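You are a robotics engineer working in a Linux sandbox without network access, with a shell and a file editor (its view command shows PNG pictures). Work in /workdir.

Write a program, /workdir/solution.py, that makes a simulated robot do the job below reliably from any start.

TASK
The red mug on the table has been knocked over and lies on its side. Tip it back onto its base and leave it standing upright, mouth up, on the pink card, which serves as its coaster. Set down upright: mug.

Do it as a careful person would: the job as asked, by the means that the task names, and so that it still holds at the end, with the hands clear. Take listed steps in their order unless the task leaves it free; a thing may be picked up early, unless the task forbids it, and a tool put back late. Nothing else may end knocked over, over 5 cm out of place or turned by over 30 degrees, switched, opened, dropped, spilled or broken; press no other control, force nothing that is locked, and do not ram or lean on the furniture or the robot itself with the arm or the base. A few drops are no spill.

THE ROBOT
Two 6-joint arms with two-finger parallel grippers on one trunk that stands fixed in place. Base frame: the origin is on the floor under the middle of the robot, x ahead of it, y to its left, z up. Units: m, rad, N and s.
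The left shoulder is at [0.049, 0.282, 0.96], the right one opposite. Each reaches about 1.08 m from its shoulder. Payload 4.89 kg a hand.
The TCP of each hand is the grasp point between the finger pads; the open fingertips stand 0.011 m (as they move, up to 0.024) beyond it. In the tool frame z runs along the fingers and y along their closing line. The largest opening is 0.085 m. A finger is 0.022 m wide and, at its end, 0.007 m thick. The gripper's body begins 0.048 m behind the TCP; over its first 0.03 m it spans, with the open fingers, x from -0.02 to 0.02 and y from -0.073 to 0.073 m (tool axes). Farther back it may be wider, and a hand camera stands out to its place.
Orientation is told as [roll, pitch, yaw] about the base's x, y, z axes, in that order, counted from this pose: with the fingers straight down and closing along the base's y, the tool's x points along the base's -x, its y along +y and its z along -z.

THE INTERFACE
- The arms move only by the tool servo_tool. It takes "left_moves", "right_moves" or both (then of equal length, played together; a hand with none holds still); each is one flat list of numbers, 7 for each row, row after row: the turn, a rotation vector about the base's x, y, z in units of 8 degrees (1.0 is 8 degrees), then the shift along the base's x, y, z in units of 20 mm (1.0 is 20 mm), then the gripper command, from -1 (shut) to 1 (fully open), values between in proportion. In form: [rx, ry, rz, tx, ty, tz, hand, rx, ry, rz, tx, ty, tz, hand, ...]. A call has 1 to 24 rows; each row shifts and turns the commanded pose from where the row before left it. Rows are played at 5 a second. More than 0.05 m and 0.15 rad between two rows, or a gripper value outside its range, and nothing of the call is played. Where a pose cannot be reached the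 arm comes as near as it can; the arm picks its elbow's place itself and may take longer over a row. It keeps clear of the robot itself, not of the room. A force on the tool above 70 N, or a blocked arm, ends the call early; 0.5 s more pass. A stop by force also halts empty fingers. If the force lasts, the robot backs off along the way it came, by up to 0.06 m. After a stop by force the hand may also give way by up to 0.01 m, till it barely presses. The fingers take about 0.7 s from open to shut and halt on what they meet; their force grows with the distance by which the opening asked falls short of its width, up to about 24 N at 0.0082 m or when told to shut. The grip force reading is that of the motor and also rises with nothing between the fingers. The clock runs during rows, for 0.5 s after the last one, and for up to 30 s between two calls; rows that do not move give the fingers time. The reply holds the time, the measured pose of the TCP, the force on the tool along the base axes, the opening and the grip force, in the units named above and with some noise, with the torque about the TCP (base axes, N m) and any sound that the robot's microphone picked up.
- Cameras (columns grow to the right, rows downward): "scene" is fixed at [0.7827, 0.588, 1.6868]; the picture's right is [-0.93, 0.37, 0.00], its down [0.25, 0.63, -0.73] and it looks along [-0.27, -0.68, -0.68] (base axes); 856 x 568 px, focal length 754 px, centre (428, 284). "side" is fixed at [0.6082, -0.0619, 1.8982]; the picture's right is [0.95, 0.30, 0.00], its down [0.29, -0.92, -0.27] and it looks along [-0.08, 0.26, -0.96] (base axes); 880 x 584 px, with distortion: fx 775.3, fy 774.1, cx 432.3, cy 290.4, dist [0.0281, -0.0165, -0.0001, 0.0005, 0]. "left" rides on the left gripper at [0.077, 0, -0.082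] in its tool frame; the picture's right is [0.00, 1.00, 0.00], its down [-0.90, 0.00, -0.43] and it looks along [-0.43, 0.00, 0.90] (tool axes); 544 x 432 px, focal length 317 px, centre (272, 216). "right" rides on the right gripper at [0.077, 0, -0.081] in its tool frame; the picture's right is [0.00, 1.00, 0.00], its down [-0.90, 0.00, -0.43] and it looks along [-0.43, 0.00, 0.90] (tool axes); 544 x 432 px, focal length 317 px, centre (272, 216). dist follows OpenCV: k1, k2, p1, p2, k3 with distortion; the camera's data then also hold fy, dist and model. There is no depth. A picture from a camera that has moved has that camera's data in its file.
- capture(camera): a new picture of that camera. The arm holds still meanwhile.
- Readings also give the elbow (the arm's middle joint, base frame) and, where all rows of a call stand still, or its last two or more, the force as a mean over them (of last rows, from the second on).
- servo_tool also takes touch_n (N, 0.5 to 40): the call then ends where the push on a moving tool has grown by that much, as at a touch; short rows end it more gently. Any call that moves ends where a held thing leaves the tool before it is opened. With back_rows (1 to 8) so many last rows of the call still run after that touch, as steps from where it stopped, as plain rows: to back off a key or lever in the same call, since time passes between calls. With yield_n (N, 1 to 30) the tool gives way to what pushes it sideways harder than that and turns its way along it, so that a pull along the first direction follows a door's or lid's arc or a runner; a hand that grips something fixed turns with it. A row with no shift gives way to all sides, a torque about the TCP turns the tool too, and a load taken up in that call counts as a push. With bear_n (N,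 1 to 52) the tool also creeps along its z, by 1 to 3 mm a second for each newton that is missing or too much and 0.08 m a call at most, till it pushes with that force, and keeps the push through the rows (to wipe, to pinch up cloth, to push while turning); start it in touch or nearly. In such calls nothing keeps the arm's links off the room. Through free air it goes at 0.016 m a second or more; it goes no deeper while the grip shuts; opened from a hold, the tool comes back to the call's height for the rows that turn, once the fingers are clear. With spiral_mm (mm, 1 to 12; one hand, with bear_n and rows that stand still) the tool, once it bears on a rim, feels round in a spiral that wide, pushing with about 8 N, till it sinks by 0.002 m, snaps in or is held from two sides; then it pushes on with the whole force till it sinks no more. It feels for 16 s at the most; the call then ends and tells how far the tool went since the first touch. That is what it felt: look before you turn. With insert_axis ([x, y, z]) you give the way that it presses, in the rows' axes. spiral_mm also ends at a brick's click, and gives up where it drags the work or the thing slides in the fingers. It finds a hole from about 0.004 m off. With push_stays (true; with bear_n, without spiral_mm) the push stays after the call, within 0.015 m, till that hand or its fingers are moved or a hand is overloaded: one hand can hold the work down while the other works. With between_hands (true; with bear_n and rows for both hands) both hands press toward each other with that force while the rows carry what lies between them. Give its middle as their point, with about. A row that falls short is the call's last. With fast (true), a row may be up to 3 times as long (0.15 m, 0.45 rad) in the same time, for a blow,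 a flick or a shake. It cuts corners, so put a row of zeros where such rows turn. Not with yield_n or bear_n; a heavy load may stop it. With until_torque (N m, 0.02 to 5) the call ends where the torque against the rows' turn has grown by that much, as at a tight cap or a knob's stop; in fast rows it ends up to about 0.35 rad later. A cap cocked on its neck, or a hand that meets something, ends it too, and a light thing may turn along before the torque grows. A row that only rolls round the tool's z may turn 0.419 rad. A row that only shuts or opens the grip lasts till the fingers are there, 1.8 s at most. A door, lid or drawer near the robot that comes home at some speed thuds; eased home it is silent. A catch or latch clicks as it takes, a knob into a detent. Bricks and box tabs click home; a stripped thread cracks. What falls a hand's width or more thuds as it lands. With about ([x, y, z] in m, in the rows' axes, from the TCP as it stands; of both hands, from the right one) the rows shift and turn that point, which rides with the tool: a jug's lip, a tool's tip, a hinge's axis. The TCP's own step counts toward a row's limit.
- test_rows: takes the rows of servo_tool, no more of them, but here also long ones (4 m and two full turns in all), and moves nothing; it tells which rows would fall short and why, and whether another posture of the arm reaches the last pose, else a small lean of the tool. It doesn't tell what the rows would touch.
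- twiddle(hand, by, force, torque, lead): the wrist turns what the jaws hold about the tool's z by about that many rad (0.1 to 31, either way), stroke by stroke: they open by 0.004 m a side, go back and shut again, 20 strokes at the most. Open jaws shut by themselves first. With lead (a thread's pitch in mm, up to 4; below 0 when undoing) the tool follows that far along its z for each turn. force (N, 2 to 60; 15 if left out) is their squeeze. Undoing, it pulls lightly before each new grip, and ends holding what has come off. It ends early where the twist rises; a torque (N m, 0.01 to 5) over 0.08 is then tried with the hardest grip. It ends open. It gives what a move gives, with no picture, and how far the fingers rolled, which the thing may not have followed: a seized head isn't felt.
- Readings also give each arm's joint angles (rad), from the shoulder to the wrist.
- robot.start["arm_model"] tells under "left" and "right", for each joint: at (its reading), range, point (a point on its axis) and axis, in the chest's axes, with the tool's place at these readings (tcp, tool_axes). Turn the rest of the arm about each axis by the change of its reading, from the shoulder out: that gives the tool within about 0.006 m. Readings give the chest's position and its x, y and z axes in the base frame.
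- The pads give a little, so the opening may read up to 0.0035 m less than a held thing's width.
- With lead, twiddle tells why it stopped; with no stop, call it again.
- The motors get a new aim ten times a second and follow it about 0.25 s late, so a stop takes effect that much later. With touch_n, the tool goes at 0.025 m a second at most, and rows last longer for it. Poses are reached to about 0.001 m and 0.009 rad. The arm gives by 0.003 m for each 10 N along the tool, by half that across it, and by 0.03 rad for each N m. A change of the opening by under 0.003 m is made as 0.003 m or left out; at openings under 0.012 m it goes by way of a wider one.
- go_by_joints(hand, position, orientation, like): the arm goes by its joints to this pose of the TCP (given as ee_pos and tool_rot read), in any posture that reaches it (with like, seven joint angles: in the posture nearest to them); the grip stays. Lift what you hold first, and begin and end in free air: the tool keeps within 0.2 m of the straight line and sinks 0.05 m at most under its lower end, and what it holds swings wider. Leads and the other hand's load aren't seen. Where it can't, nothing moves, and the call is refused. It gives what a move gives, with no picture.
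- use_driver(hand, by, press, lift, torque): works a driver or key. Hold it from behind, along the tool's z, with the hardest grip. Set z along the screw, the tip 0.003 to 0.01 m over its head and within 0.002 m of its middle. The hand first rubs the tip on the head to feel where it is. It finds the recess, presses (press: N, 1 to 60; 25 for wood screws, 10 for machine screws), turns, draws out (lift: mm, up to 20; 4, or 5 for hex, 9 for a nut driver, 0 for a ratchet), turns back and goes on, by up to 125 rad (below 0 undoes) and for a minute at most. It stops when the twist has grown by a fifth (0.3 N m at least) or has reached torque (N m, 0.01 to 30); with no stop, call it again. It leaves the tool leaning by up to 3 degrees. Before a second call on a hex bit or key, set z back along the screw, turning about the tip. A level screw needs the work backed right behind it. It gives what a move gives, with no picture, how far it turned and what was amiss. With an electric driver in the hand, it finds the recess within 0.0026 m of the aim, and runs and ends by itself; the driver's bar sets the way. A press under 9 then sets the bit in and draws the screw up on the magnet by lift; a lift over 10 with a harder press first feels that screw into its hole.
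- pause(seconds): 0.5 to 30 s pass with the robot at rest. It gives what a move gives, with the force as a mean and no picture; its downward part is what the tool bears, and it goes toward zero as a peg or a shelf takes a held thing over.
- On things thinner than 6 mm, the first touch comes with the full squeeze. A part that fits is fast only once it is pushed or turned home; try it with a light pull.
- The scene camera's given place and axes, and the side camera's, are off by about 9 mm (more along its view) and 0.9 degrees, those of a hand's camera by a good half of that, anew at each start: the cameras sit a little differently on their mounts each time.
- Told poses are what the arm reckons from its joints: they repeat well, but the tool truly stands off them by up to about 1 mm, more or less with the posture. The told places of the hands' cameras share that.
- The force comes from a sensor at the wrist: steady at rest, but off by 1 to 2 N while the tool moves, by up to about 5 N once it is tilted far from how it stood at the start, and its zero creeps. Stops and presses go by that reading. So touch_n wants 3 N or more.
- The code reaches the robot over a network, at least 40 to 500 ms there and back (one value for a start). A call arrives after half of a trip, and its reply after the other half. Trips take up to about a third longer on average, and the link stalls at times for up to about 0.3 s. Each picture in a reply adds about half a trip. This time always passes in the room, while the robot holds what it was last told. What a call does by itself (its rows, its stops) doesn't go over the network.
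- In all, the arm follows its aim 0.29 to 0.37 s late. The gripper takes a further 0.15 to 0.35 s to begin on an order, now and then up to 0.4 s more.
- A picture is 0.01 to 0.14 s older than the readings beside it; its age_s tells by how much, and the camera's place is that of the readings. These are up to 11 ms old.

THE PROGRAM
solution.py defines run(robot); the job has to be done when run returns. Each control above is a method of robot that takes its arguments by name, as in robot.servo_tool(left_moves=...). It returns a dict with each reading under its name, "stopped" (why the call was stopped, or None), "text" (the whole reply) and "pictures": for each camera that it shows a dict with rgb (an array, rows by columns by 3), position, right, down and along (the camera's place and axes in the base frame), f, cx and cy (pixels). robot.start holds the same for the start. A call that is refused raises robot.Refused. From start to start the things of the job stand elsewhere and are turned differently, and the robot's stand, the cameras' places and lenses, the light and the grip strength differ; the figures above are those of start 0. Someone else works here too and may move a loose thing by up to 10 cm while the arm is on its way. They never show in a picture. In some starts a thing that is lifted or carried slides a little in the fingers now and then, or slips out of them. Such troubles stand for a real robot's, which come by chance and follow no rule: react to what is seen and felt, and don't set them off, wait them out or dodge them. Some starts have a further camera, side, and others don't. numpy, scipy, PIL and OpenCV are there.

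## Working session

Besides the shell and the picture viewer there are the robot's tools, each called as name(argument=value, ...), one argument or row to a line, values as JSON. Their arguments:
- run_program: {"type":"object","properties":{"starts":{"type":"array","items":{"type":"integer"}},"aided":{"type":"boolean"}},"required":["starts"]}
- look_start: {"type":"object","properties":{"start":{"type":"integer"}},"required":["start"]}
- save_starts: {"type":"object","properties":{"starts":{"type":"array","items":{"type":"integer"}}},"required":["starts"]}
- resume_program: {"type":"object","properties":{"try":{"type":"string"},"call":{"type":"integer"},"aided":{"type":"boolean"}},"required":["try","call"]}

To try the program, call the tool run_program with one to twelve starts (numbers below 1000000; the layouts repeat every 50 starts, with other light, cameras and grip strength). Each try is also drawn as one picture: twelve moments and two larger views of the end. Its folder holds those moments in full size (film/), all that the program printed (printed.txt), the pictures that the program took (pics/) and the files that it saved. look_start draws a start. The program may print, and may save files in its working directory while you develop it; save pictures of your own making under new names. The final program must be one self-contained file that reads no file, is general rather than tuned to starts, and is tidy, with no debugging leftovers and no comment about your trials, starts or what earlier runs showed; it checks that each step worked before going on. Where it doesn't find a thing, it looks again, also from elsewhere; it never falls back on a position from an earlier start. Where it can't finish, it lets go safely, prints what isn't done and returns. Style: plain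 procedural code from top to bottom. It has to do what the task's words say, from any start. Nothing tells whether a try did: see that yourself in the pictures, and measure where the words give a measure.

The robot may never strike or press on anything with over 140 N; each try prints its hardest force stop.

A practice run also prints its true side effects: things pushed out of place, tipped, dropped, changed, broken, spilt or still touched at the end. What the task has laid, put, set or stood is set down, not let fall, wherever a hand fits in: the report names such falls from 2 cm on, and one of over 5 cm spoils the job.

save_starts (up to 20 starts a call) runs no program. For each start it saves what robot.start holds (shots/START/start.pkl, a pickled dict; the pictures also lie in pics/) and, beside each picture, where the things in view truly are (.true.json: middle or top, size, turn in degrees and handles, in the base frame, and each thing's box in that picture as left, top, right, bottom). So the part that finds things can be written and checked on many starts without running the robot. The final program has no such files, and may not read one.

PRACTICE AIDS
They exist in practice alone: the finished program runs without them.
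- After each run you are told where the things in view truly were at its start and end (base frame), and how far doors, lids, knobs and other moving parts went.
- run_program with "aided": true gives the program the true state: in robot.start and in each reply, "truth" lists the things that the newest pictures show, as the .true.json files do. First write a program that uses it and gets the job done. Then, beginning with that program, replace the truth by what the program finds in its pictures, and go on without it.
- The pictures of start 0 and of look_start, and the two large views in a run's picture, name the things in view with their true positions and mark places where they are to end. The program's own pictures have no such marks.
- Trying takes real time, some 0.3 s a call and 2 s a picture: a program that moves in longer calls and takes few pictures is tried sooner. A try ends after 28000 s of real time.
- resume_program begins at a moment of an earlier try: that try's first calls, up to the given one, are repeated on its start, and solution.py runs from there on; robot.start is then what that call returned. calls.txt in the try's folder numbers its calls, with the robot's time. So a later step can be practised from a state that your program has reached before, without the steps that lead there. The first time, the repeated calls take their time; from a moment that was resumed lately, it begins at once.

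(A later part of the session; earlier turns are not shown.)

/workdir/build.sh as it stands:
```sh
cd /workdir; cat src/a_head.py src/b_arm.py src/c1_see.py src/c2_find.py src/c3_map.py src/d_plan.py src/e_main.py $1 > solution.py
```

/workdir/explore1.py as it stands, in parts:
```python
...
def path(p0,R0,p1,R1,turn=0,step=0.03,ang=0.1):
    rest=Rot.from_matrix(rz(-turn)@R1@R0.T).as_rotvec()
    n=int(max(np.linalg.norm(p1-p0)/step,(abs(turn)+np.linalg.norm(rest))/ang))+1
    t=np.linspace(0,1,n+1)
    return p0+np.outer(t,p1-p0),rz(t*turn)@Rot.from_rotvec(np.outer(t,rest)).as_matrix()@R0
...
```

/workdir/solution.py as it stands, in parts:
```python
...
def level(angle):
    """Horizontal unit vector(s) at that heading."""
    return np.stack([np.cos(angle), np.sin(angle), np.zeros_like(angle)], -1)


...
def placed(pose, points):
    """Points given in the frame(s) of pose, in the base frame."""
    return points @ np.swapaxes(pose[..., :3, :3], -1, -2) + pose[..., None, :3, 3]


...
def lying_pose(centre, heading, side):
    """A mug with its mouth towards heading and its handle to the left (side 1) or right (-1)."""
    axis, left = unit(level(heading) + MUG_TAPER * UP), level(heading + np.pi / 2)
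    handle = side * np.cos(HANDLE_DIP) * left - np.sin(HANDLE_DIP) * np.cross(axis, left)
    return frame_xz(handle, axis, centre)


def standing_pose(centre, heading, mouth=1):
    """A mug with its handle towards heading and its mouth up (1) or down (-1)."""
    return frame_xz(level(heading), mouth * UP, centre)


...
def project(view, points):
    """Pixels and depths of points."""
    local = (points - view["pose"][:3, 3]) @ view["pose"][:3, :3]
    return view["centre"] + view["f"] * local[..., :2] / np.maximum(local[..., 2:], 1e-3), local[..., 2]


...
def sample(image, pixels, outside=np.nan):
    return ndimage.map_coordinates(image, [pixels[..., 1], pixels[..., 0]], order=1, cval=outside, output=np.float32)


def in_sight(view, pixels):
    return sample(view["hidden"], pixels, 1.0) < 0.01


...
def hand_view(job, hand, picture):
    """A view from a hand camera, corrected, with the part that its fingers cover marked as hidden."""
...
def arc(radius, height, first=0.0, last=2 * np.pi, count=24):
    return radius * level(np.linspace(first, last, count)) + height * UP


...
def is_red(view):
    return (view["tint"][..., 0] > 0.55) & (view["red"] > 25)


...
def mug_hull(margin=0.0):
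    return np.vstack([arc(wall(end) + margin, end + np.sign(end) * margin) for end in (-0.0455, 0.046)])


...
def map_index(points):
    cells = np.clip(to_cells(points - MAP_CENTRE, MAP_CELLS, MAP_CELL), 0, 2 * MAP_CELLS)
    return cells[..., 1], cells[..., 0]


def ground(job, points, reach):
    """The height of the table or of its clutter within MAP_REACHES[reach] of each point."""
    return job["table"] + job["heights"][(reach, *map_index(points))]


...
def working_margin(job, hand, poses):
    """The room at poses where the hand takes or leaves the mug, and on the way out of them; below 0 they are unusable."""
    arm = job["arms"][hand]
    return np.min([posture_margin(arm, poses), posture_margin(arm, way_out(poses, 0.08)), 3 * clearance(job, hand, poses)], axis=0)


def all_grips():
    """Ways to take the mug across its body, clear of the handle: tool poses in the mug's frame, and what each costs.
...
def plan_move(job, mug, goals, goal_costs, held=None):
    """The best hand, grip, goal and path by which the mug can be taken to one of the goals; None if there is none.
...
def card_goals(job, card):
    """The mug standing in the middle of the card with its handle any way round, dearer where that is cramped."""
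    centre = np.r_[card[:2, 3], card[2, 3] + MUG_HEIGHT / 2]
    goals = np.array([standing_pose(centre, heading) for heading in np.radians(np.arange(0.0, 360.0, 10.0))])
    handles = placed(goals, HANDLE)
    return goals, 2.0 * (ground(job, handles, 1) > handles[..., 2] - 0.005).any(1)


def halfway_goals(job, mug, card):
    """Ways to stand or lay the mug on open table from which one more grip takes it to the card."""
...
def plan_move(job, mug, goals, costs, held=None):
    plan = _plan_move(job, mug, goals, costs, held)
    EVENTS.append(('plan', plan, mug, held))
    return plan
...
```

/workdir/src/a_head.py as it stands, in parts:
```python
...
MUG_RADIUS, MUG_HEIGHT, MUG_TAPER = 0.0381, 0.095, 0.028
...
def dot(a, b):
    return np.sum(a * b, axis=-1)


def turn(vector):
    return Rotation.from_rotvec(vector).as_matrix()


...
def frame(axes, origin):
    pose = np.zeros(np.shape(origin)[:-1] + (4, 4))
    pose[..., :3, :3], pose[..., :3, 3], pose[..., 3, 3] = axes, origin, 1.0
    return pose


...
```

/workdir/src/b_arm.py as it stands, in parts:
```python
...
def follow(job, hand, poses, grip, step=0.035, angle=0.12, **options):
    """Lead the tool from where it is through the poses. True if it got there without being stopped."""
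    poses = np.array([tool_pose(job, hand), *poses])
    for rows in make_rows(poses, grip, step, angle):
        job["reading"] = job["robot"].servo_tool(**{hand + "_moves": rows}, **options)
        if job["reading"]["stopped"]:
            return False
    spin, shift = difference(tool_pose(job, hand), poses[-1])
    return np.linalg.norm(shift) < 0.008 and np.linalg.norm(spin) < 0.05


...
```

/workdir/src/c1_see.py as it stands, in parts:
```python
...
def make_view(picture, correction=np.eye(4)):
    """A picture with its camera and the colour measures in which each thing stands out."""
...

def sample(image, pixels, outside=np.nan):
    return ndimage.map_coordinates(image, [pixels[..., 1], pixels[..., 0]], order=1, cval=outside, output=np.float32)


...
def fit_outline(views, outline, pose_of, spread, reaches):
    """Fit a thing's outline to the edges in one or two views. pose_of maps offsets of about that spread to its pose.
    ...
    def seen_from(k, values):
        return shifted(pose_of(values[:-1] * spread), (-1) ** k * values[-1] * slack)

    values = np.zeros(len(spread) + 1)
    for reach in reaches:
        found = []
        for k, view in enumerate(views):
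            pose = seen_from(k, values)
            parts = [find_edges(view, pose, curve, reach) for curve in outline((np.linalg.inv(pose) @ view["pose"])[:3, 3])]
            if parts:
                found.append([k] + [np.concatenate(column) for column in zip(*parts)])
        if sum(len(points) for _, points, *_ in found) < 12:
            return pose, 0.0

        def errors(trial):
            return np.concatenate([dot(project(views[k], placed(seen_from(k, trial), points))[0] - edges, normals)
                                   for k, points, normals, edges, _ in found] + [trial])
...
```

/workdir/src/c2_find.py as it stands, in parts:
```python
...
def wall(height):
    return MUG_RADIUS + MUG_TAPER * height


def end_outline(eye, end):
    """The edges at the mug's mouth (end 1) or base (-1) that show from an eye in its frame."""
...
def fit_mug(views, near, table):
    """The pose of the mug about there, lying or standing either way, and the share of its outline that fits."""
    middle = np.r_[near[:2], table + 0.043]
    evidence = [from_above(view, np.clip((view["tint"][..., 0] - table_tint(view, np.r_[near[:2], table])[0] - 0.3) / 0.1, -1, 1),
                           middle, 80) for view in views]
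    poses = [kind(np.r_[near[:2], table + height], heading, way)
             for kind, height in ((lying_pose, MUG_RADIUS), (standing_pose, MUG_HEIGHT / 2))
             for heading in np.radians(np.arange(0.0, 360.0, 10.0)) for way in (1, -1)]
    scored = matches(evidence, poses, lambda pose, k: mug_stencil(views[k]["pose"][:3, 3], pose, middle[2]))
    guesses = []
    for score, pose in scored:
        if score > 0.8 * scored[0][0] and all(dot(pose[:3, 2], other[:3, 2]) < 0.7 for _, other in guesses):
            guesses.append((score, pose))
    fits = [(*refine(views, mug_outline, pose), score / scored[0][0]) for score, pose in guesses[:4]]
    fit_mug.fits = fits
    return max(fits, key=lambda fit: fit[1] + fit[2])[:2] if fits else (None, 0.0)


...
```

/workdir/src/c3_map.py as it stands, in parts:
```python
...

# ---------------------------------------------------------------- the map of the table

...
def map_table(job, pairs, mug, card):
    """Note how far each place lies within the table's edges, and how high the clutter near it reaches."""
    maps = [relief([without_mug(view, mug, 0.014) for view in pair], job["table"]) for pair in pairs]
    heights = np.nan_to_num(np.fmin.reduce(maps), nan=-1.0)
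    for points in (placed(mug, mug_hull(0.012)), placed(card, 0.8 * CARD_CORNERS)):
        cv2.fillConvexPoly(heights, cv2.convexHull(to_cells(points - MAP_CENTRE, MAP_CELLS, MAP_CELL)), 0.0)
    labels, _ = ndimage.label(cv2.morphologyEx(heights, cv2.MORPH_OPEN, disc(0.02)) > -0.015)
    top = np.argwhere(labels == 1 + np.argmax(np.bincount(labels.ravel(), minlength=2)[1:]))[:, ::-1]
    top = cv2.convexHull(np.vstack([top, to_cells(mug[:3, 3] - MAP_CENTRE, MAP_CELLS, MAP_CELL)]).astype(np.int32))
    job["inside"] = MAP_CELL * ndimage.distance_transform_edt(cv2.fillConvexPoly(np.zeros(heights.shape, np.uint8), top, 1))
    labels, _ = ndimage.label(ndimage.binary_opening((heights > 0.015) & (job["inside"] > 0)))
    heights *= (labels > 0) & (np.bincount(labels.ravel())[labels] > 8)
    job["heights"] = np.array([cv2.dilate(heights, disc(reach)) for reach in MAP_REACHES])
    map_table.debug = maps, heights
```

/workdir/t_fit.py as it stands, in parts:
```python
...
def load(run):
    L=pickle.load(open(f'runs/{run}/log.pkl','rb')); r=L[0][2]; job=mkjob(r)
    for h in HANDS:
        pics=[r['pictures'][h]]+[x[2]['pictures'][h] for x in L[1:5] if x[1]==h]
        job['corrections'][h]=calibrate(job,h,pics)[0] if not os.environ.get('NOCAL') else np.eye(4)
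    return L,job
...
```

View /workdir/view/m.png

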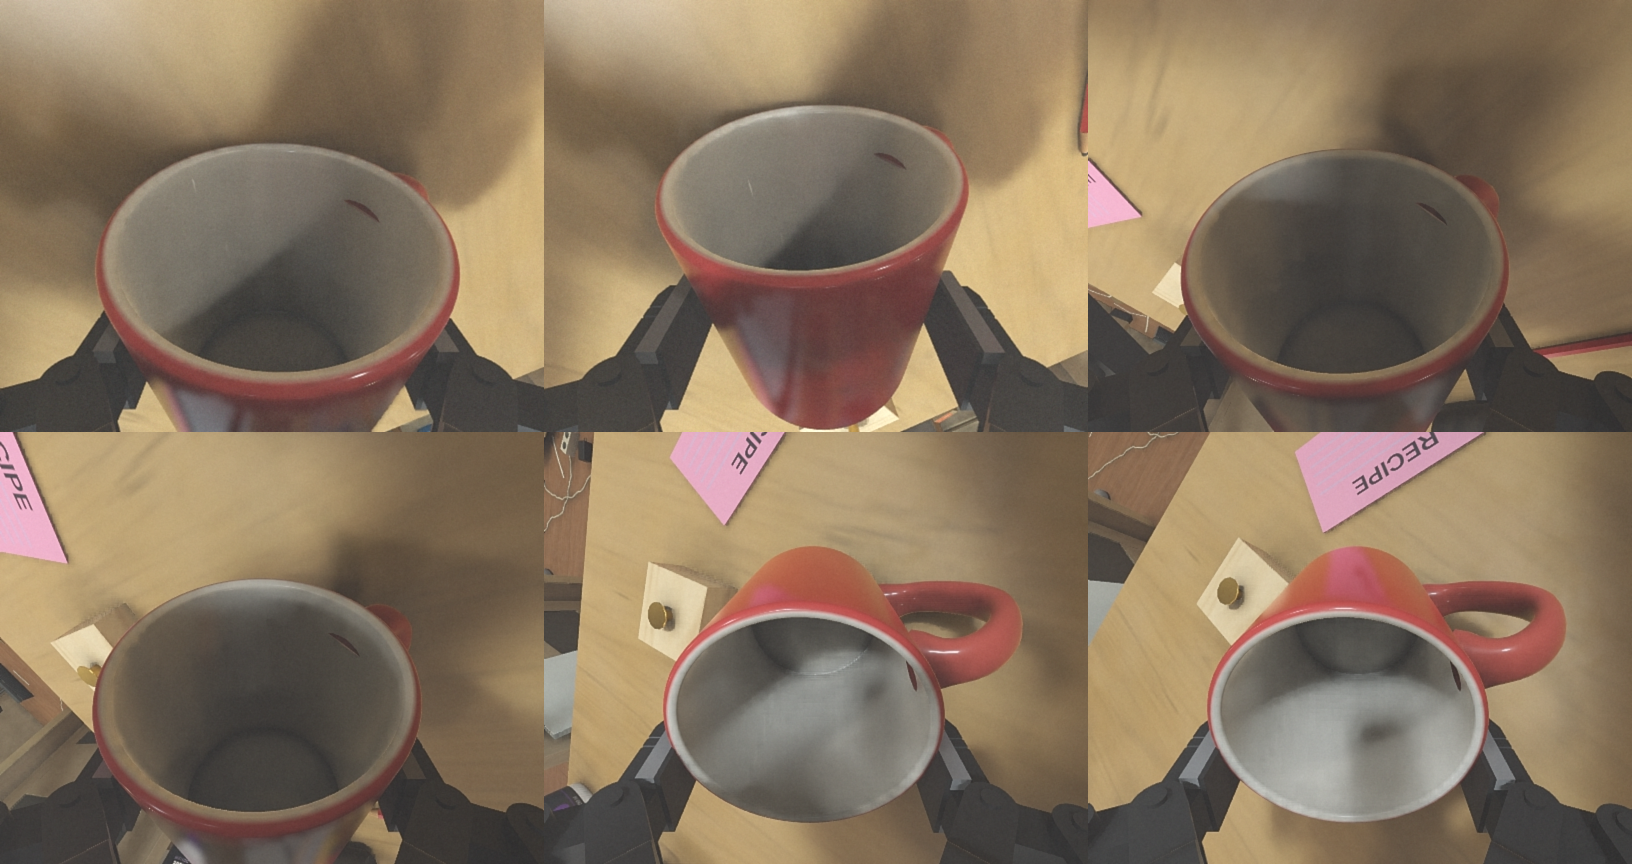

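```bash
cd /workdir && cat runs/011_start16/pics/052_left.json | head -c 600; cat > t_held2.py <<'EOF'
import sys,glob,pickle,json,os,numpy as np, cv2
from PIL import Image
import solution as S
def pics(d):
    out=[]
    for f in sorted(glob.glob(d+'/pics/*.png')):
        if os.path.basename(f).startswith('000'): continue
        out.append(f)
    return out
def load_pic(f):
    p=json.load(open(f[:-4]+'.json')); p['rgb']=np.array(Image.open(f).convert('RGB')); return p
def held_events(d):
    E=pickle.load(open(d+'/events.pkl','rb')); P=pics(d); n=-1; job=None
    for e in E:
        if e[0]=='capture': n+=1; cam=e[1]['camera']
        if e[0]=='servo_tool': reading=e[3]
        if e[0]=='map': job=e[1]
        if e[0]=='held':
            assert P[n].endswith(cam+'.png')
            yield dict(job,reading=reading),cam,P[n],e[1],e[2],e[3]
def agree(view,mug,end,off=0.005):
    ring=S.project(view,S.placed(mug,S.arc(S.MUG_RADIUS+off,end*S.MUG_HEIGHT/2,count=60)))[0]
    body=cv2.convexHull(S.project(view,S.placed(mug,S.mug_hull()))[0].astype(np.float32))
    exp=np.array([cv2.pointPolygonTest(body,tuple(map(float,p)),False)>0 for p in ring])
    ok=S.in_sight(view,ring)
    red=S.sample(S.is_red(view).astype(np.float32),ring,0.)>0.5
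    return (exp==red)[ok].mean(), red[ok&exp].mean() if (ok&exp).any() else -1, red[ok&~exp].mean()
if __name__=='__main__':
  for pat in sys.argv[1:]:
    for d in sorted(glob.glob(f'runs/{pat}*')):
        s=''
        for job,hand,f,pose,exp,tool in held_events(d):
            if pose is None: s+=' None'; continue
            view=S.hand_view(job,hand,load_pic(f)); view['pose']=job['mounts'][hand]@job['corrections'][hand]
            a=agree(view,pose,1); s+=' %.2f/%.1f'%(a[0],a[1]-a[2])
        print(d[5:],s)
EOF
python t_held2.py 010 011
```

```text
{"position": [0.6583, 0.1626, 0.9998], "right": [0.3944, 0.7907, -0.4683], "down": [0.9156, -0.382, 0.1259], "along": [-0.0793, -0.4784, -0.8746], "f": 316.9, "cx": 272.0, "cy": 216.0, "age_s": 0.053}010_start1  0.82/0.0 0.82/0.0 0.82/0.0 0.82/0.0 0.88/0.3 0.85/0.0 0.81/-0.0 0.83/-0.0 0.81/-0.0 0.81/-0.0 0.81/-0.0 0.81/-0.0
010_start2  1.00/-1.0 1.00/-1.0 1.00/-1.0 1.00/-1.0 1.00/-1.0 1.00/-1.0 1.00/-1.0 1.00/-1.0 0.95/-1.1 1.00/-1.0 1.00/-1.0 1.00/-1.0
010_start3  0.83/0.0 0.83/0.0 0.83/0.0 0.83/0.0 0.83/0.0 0.83/0.0 0.83/0.0 0.90/0.4 0.83/0.0 0.83/0.0 0.83/0.0 0.79/-0.1 0.81/-0.0
010_start4  0.85/0.0 0.85/0.0 0.85/0.0 0.84/0.0 0.84/0.0 0.86/0.1 0.84/0.0 0.84/0.0 0.84/0.0 0.84/0.0
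011_start10  1.00/-1.0 1.00/-1.0 1.00/-1.0 1.00/-1.0 1.00/-1.0 1.00/-1.0 1.00/-1.0 1.00/-1.0 1.00/-1.0 1.00/-1.0 1.00/-1.0
011_start11  0.85/0.0 0.85/0.0 0.85/0.0 0.85/0.0 0.85/0.0 0.85/0.0 0.88/0.1 0.88/0.1 0.85/0.0 0.85/0.0 0.85/0.0
011_start12  0.88/-0.1 0.88/-0.1 0.95/-1.1 0.95/-1.1 0.95/-1.1 0.95/-1.1 0.95/-1.1 0.95/-1.1 0.95/-1.1 0.95/-1.1 0.95/-1.1 0.95/-1.1
011_start13  0.88/0.0 None 0.85/0.0 0.85/0.0 1.00/-1.0 1.00/-1.0 1.00/-1.0 1.00/-1.0 1.00/-1.0 1.00/-1.0 0.97/-1.0 1.00/-1.0 1.00/-1.0 1.00/-1.0
011_start14  1.00/-1.0 1.00/-1.0 1.00/-1.0 1.00/-1.0 1.00/-1.0 1.00/-1.0 1.00/-1.0 1.00/-1.0 1.00/-1.0 1.00/-1.0 1.00/-1.0 1.00/-1.0 1.00/-1.0
011_start15  0.84/0.0 0.84/0.0 0.82/0.0 0.84/0.0 0.84/0.0 0.84/0.0 0.90/0.4 0.81/-0.0 0.81/-0.0 0.79/-0.1 0.81/-0.0
011_start16  0.83/0.0 0.83/0.0 0.83/0.0 0.84/0.0 0.88/0.0 0.88/0.0 0.49/-0.4 0.41/-0.5 0.39/-0.5 0.96/-1.0 0.93/-0.0 0.93/-0.0 0.91/-0.0 0.93/-0.0
011_start5  0.82/0.0 0.82/0.0 0.82/0.0 0.82/0.0 0.92/0.6 0.94/0.7 0.90/0.4 0.84/0.0 0.84/0.0 0.84/0.0 0.84/0.0
011_start6  0.91/0.0 0.87/-0.0 0.89/-0.0 0.89/-0.0 0.91/0.0 0.91/0.0 0.91/0.0 0.91/0.0 0.91/0.0
011_start7  0.85/0.0 0.85/0.0 0.87/0.0 0.87/0.0 0.85/0.0 0.85/0.0 0.89/0.0 0.87/0.0 0.85/0.0 0.85/-0.0 0.85/0.0
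011_start8  1.00/-1.0 0.98/0.0 1.00/-1.0 0.98/0.0 0.95/0.0 0.98/0.0 1.00/-1.0 1.00/-1.0 1.00/-1.0 1.00/-1.0 1.00/-1.0
011_start9  1.00/-1.0 1.00/-1.0 1.00/-1.0 1.00/-1.0 1.00/-1.0 1.00/-1.0 1.00/-1.0 1.00/-1.0 0.97/-1.0 0.97/-1.0 0.97/-1.0
```

```bash
cd /workdir && cat > t_held3.py <<'EOF'
from t_held2 import *
def drawheld(job,hand,f,pose):
    p=load_pic(f); view=S.hand_view(job,hand,p); view['pose']=job['mounts'][hand]@job['corrections'][hand]
    im=p['rgb'].copy()
    im[S.is_red(view)]=(im[S.is_red(view)]*0.5+np.array([127,127,0])).astype(np.uint8)
    im[view['hidden']>0,2]=150
    if pose is not None:
        body=cv2.convexHull(S.project(view,S.placed(pose,S.mug_hull()))[0].astype(np.int32))
        cv2.polylines(im,[body],True,(0,255,0),1)
        for q in S.project(view,S.placed(pose,S.arc(S.MUG_RADIUS+0.005,S.MUG_HEIGHT/2,count=60)))[0]: cv2.circle(im,tuple(map(int,q)),2,(0,255,255),-1)
    return im
if __name__=='__main__':
    ims=[]
    for d,ks in (('010_start1',[0,8]),('010_start2',[0]),('011_start16',[6,9,10])):
        H=list(held_events('runs/'+d))
        for k in ks: ims.append(drawheld(*H[k][:4]))
    Image.fromarray(np.vstack([np.hstack(ims[:3]),np.hstack(ims[3:])])).save('view/m.png')
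EOF
python t_held3.py
```

```text
(no output)
```

View /workdir/view/m.png

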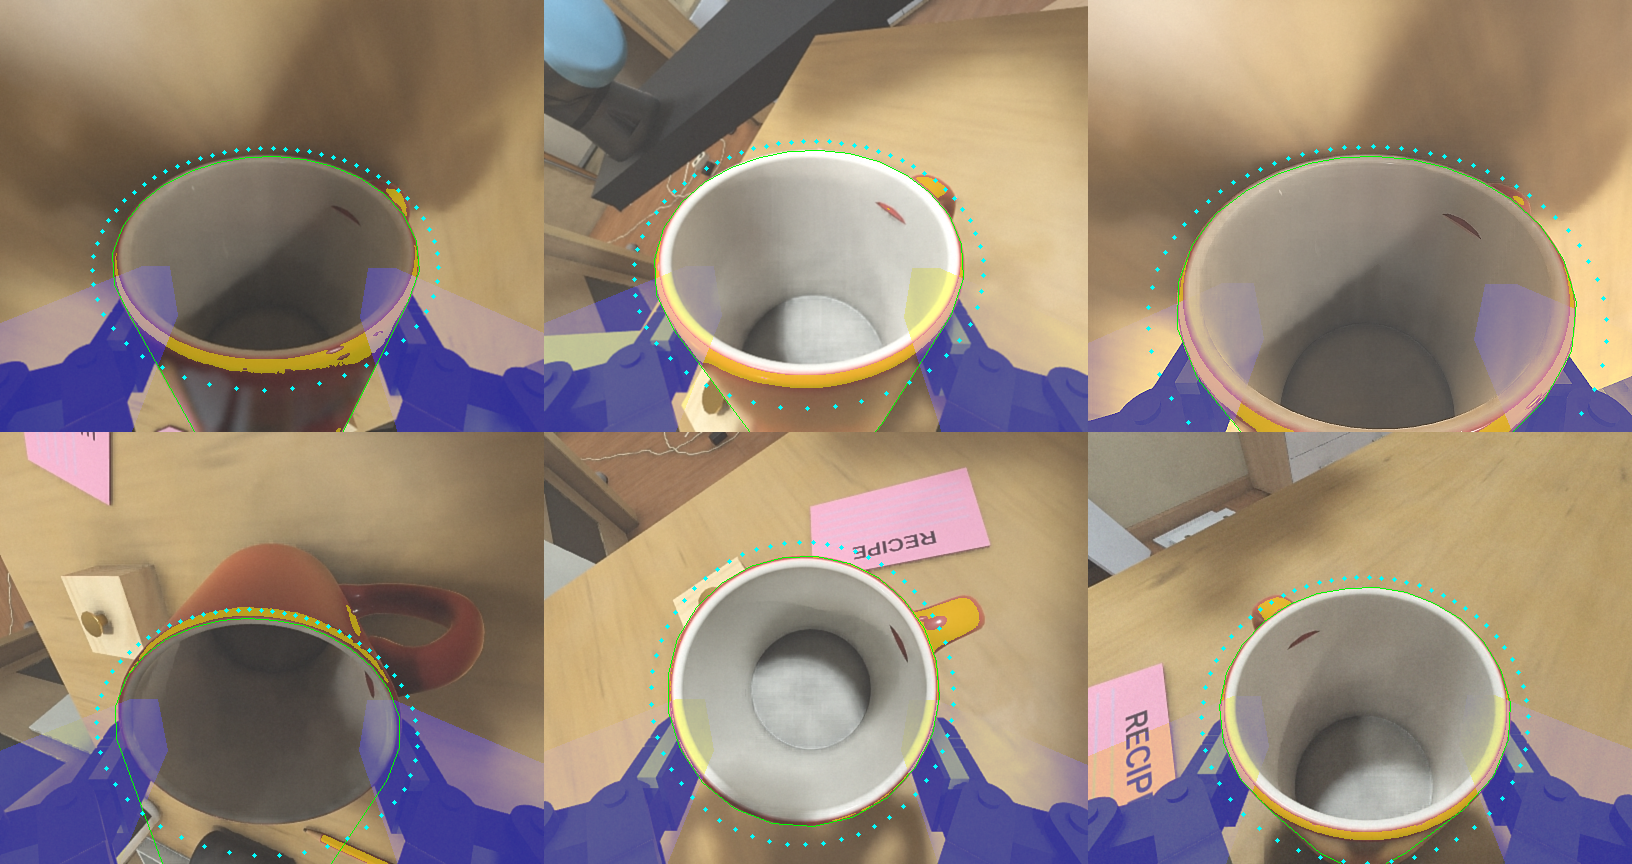

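```bash
cd /workdir && cat > t_held4.py <<'EOF'
from t_held2 import *
def lip(view,mug,end,off):
    eye=(np.linalg.inv(mug)@view['pose'])[:3,3]; facing=np.arctan2(eye[1],eye[0]); top=end*S.MUG_HEIGHT/2
    v=[np.nanmedian(S.sample(view['tint'][...,0],S.project(view,S.placed(mug,S.arc(S.wall(top)+off,top,a-1.2,a+1.2)))[0])) for a in (facing,facing+np.pi)]
    return v[0]-v[1]
for off in (0.0,0.001):
  print(off)
  for pat in sys.argv[1:]:
    for d in sorted(glob.glob(f'runs/{pat}*')):
        s=''
        for job,hand,f,pose,exp,tool in held_events(d):
            if pose is None: s+=' None'; continue
            view=S.make_view(load_pic(f)); view['pose']=job['mounts'][hand]@job['corrections'][hand]
            s+=' %.2f'%lip(view,pose,1,off)
        print(d[5:],s)
EOF
python t_held4.py 010 011
```

```text
0.0
010_start1  0.40 0.41 0.38 0.41 0.44 0.35 0.37 0.32 0.41 0.31 0.29 0.31
010_start2  -0.03 -0.04 -0.01 0.01 -0.01 -0.02 0.04 0.00 -0.01 -0.07 -0.12 -0.16
010_start3  0.38 0.39 0.33 0.29 0.27 0.39 0.49 0.45 0.47 0.27 0.38 0.47 0.38
010_start4  0.41 0.41 0.36 0.39 0.41 0.52 0.51 0.51 0.38 0.39
011_start10  -0.02 -0.00 -0.04 0.01 0.05 0.11 0.03 0.04 0.10 -0.01 0.15
011_start11  0.33 0.36 0.30 0.28 0.27 0.36 0.40 0.32 0.19 0.31 0.40
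011_start12  0.29 0.25 0.17 0.19 0.14 0.21 0.24 0.23 0.24 0.23 0.22 0.20
011_start13  0.30 None 0.29 0.29 0.09 0.05 0.07 0.21 0.19 0.18 -0.01 -0.06 -0.08 -0.10
011_start14  0.12 0.14 0.07 0.11 0.06 0.13 0.09 0.04 0.04 -0.02 -0.04 -0.04 -0.04
011_start15  0.34 0.37 0.32 0.28 0.33 0.35 0.32 0.28 0.28 0.21 0.31
011_start16  0.32 0.35 0.31 0.26 0.19 0.19 -0.44 -0.59 -0.60 0.01 0.07 0.06 0.13 0.06
011_start5  0.47 0.46 0.43 0.46 0.53 0.51 0.55 0.45 0.45 0.40 0.49
011_start6  0.30 0.33 0.29 0.28 0.41 0.42 0.42 0.43 0.42
011_start7  0.27 0.30 0.25 0.21 0.28 0.26 0.43 0.33 0.39 0.30 0.39
011_start8  0.28 0.27 0.17 0.13 0.43 0.21 0.18 0.11 0.25 0.22 0.22
011_start9  -0.02 -0.04 -0.01 -0.02 -0.07 -0.05 -0.17 -0.15 -0.02 -0.13 -0.10
0.001
010_start1  0.12 0.10 0.09 0.27 0.30 0.05 0.02 -0.05 0.03 -0.03 -0.01 0.03
010_start2  -0.03 -0.02 -0.02 0.01 0.01 -0.03 -0.04 0.00 -0.01 -0.00 -0.08 -0.10
010_start3  0.06 0.05 0.06 0.04 0.06 0.12 0.13 0.13 0.16 -0.09 0.12 0.16 0.19
010_start4  0.10 0.08 0.08 0.13 0.20 0.22 0.20 0.25 0.09 0.12
011_start10  -0.05 -0.05 -0.04 -0.02 -0.02 0.04 -0.05 -0.03 -0.05 -0.09 0.06
011_start11  0.05 0.05 0.05 0.04 0.03 0.08 0.06 0.03 -0.09 -0.00 0.19
011_start12  -0.05 -0.06 -0.02 -0.03 -0.03 0.02 0.05 0.06 0.05 0.07 0.04 0.01
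011_start13  0.01 None 0.00 -0.01 -0.01 0.00 -0.01 0.00 0.01 0.01 -0.02 -0.03 -0.07 -0.11
011_start14  -0.05 -0.04 -0.03 -0.04 -0.05 -0.04 -0.05 -0.05 -0.08 -0.09 -0.11 -0.10 -0.12
011_start15  0.08 0.06 0.07 0.06 0.09 0.12 0.08 -0.01 0.01 -0.06 0.08
011_start16  0.06 0.06 0.07 0.07 0.00 -0.01 -0.49 -0.61 -0.58 0.03 -0.03 -0.03 -0.02 -0.03
011_start5  0.20 0.21 0.16 0.28 0.38 0.27 0.17 0.15 0.10 0.11 0.27
011_start6  -0.01 -0.03 0.01 0.00 0.12 0.10 0.09 0.15 0.15
011_start7  -0.04 -0.05 -0.03 -0.01 0.03 0.06 0.05 -0.10 -0.01 -0.03 0.14
011_start8  -0.01 -0.03 -0.04 -0.06 0.04 0.02 -0.03 -0.07 0.05 0.05 0.11
011_start9  -0.02 -0.03 -0.04 -0.05 -0.07 -0.07 -0.22 -0.17 -0.13 -0.21 -0.21
```

```bash
cd /workdir && cat > t_cover.py <<'EOF'
import sys,glob,pickle,time,numpy as np
import solution as S
np.set_printoptions(precision=3,suppress=True)
def maps(pats):
    for pat in pats:
        for d in sorted(glob.glob(f'runs/{pat}*')):
            for e in pickle.load(open(d+'/events.pkl','rb')):
                if e[0]=='map': yield d[5:],e[1],e[2],e[3]; break
def solve(job,mug,card):
    p=S.plan_move(job,mug,*S.card_goals(job,card))
    if p: return 'direct',p
    g,c=S.halfway_goals(job,mug,card)
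    p=S.plan_move(job,mug,g,c) if len(g) else None
    if not p: return 'none',None
    q=S.plan_move(job,p['goal'],*S.card_goals(job,card))
    return ('half' if q else 'half-dead'),p
if __name__=='__main__':
    kind,n=sys.argv[1],int(sys.argv[2]); rng=np.random.default_rng(1)
    M=list(maps(['010','011'])); cnt={}; T=[]
    while sum(cnt.values())<n:
        name,job,mug0,card=M[rng.integers(len(M))]
        r=0.1*np.sqrt(rng.random())*S.level(rng.random()*7)
        if kind=='moved':
            mug=S.lying_pose(mug0[:3,3]+r,np.radians(17+rng.normal()*15),-1 if mug0[1,0]<0 else 1)
        else:
            t=rng.random(); c=mug0[:3,3]*(1-t)+t*card[:3,3]+0.7*r; h=rng.random()*2*np.pi
            if kind=='lying': c[2]=job['table']+S.MUG_RADIUS; mug=S.lying_pose(c,h,rng.choice([1,-1]))
            else: c[2]=job['table']+S.MUG_HEIGHT/2; mug=S.standing_pose(c,h,1 if kind=='up' else -1)
        pts=S.placed(mug,S.MUG_POINTS)
        if job['inside'][S.map_index(mug[:3,3])]<0.03 or (S.ground(job,pts,0)>job['table']+0.01).any(): continue
        t0=time.time(); res,p=solve(job,mug,card); T.append(time.time()-t0)
        cnt[res]=cnt.get(res,0)+1
        if res in('none','half-dead'): print(res,name,mug[:3,3],'axis %.0f'%np.degrees(np.arctan2(mug[1,2],mug[0,2])),'handle %.0f'%np.degrees(np.arctan2(mug[1,0],mug[0,0])),'card',card[:2,3],'best at mug %.3f'%max(S.working_margin(job,h,mug@S.all_grips()[0]).max() for h in S.HANDS))
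    print(kind,cnt,'time %.1f max %.1f'%(np.mean(T),max(T)))
EOF
(python t_cover.py moved 80; python t_cover.py up 60) > /tmp/a.txt & (python t_cover.py lying 100; python t_cover.py down 20) > /tmp/b.txt; wait; cat /tmp/a.txt /tmp/b.txt
```

```text
moved {'half': 14, 'direct': 66} time 0.5 max 1.2
up {'direct': 60} time 0.4 max 0.5
none 011_start5 [0.59  0.002 0.859] axis -180 handle 91 card [ 0.444 -0.008] best at mug -0.006
lying {'direct': 97, 'none': 1, 'half': 2} time 0.4 max 1.1
none 010_start1 [ 0.67  -0.001  0.869] axis -180 handle 145 card [0.478 0.004] best at mug 0.076
down {'half': 19, 'none': 1} time 1.0 max 1.2
```

```bash
cd /workdir && python - <<'EOF'
import re
def sub(f,a,b):
    s=open(f).read(); assert s.count(a)==1,(f,a,s.count(a)); open(f,'w').write(s.replace(a,b))
sub('src/c2_find.py',"    fit_mug.fits = fits\n","")
s=open('src/c3_map.py').read()
i=s.index('# ---------------------------------------------------------------- the map')
open('src/c3_map.py','w').write('\n\n'+s[i:])
s=open('src/c2_find.py').read().lstrip('\n').rstrip('\n')
s='\n\n'+s+'''


def fit_held_mug(view, expected):
    """The pose of the held mug in the tool frame, from the end that faces the camera; None if it isn't near expected."""
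    end = np.sign(dot(view["pose"][:3, 3] - expected[:3, 3], expected[:3, 2]))
    top = end * MUG_HEIGHT / 2
    pivot = expected[:3, 3] + top * expected[:3, 2]

    def pose_of(v):
        return frame(turn(v[3:]) @ expected[:3, :3], pivot + v[:3] + turn(v[3:]) @ (expected[:3, 3] - pivot))

    pose, share = fit_outline([view], lambda eye: end_outline(eye, end), pose_of,
                              [0.005, 0.001, 0.005, 0.01, 0.05, 0.01], (0.012, 0.008, 0.004, 0.002))
    # A rim tilted the other way has the same outline, but shows its red lip on the far side.
    eye = seen_by(view, pose)
    facing = np.arctan2(eye[1], eye[0])
    lips = [placed(pose, arc(wall(top), top, angle - 1.2, angle + 1.2)) for angle in (facing, facing + np.pi)]
    near, far = (np.ma.median(np.ma.masked_invalid(sample(view["tint"][..., 0], project(view, lip)[0]))) for lip in lips)
    return None if share < 0.35 or far - near > 0.3 else pose
'''
open('src/c2_find.py','w').write(s)
s=open('src/c1_see.py').read().strip('\n'); open('src/c1_see.py','w').write('\n\n'+s+'\n')
sub('src/c1_see.py','''def sample(image''','''def seen_by(view, pose):
    """The place of the view's camera in the frame of pose."""
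    return (np.linalg.inv(pose) @ view["pose"])[:3, 3]


def sample(image''')
sub('src/c1_see.py',"outline((np.linalg.inv(pose) @ view[\"pose\"])[:3, 3])]","outline(seen_by(view, pose))]")
sub('src/c3_map.py',"    map_table.debug = maps, heights\n","")
sub('src/b_arm.py','''        job["reading"] = job["robot"].servo_tool(**{hand + "_moves": rows}, **options)
        if job''','''        try:
            job["reading"] = job["robot"].servo_tool(**{hand + "_moves": rows}, **options)
        except job["robot"].Refused as refusal:
            print(f"A move was refused: {refusal}")
            return False
        if job''')
EOF
tail -5 src/c3_map.py; head -3 src/d_plan.py; tail -3 src/d_plan.py | cat -A | cut -c1-60; tail -2 src/a_head.py | cat -A | cut -c1-60
```

```text
    top = cv2.convexHull(np.vstack([top, to_cells(mug[:3, 3] - MAP_CENTRE, MAP_CELLS, MAP_CELL)]).astype(np.int32))
    job["inside"] = MAP_CELL * ndimage.distance_transform_edt(cv2.fillConvexPoly(np.zeros(heights.shape, np.uint8), top, 1))
    labels, _ = ndimage.label(ndimage.binary_opening((heights > 0.015) & (job["inside"] > 0)))
    heights *= (labels > 0) & (np.bincount(labels.ravel())[labels] > 8)
    job["heights"] = np.array([cv2.dilate(heights, disc(reach)) for reach in MAP_REACHES])


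# ---------------------------------------------------------------- planning
        if len(goals) and working_margin(job, hand, card_goa
            costs = np.where(working_margin(job, hand, goals
    return goals[costs < np.inf], (costs + 0.3 * (goals[:, 2
    return np.maximum(body, 0.005 - (mug[..., 2, :3] @ HANDL
$
```

```bash
cd /workdir && cat > t_maps.py <<'EOF'
import sys,glob,pickle,numpy as np,cv2
from PIL import Image
import solution as S
ims=[]
for pat in sys.argv[1:]:
  for d in sorted(glob.glob(f'runs/{pat}*')):
    E=pickle.load(open(d+'/events.pkl','rb'))
    for n,e in enumerate(E):
        if e[0]!='map': continue
        job,mug,card=e[1:]
        h=job['heights'][0]; im=np.zeros(h.shape+(3,),np.uint8); im[job['inside']>0]=(90,90,90); im[job['inside']>=0.1]=(120,120,120)
        im[h>0]=cv2.applyColorMap(np.clip(h/0.12*255,0,255).astype(np.uint8),cv2.COLORMAP_JET)[...,::-1][h>0]
        K=3; im=cv2.resize(im,None,fx=K,fy=K,interpolation=cv2.INTER_NEAREST)
        px=lambda p:np.round(((p-S.MAP_CENTRE)[...,:2]/S.MAP_CELL+S.MAP_CELLS+0.5)*K).astype(np.int32)
        cv2.polylines(im,[px(S.placed(card,S.CARD_CORNERS))],True,(255,150,200),1)
        cv2.polylines(im,[cv2.convexHull(px(S.placed(mug,S.mug_hull())))],True,(255,0,0),1)
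        p=E[n+1][1] or E[n+2][1]
        if p: 
            for q in p['path']: cv2.circle(im,tuple(map(int,px(q[:3,3]))),1,(0,255,0) if q[2,2]>0.97 else (255,255,0),-1)
        im=np.ascontiguousarray(im[::-1][70:-70,80:-80]); cv2.putText(im,d[9:],(2,14),0,0.5,(255,255,255))
        ims.append(im)
while len(ims)%6: ims.append(ims[0]*0)
Image.fromarray(np.vstack([np.hstack(ims[k:k+6]) for k in range(0,len(ims),6)])).save('view/m.png')
EOF
python t_maps.py 010 011
```

```text
(no output)
```

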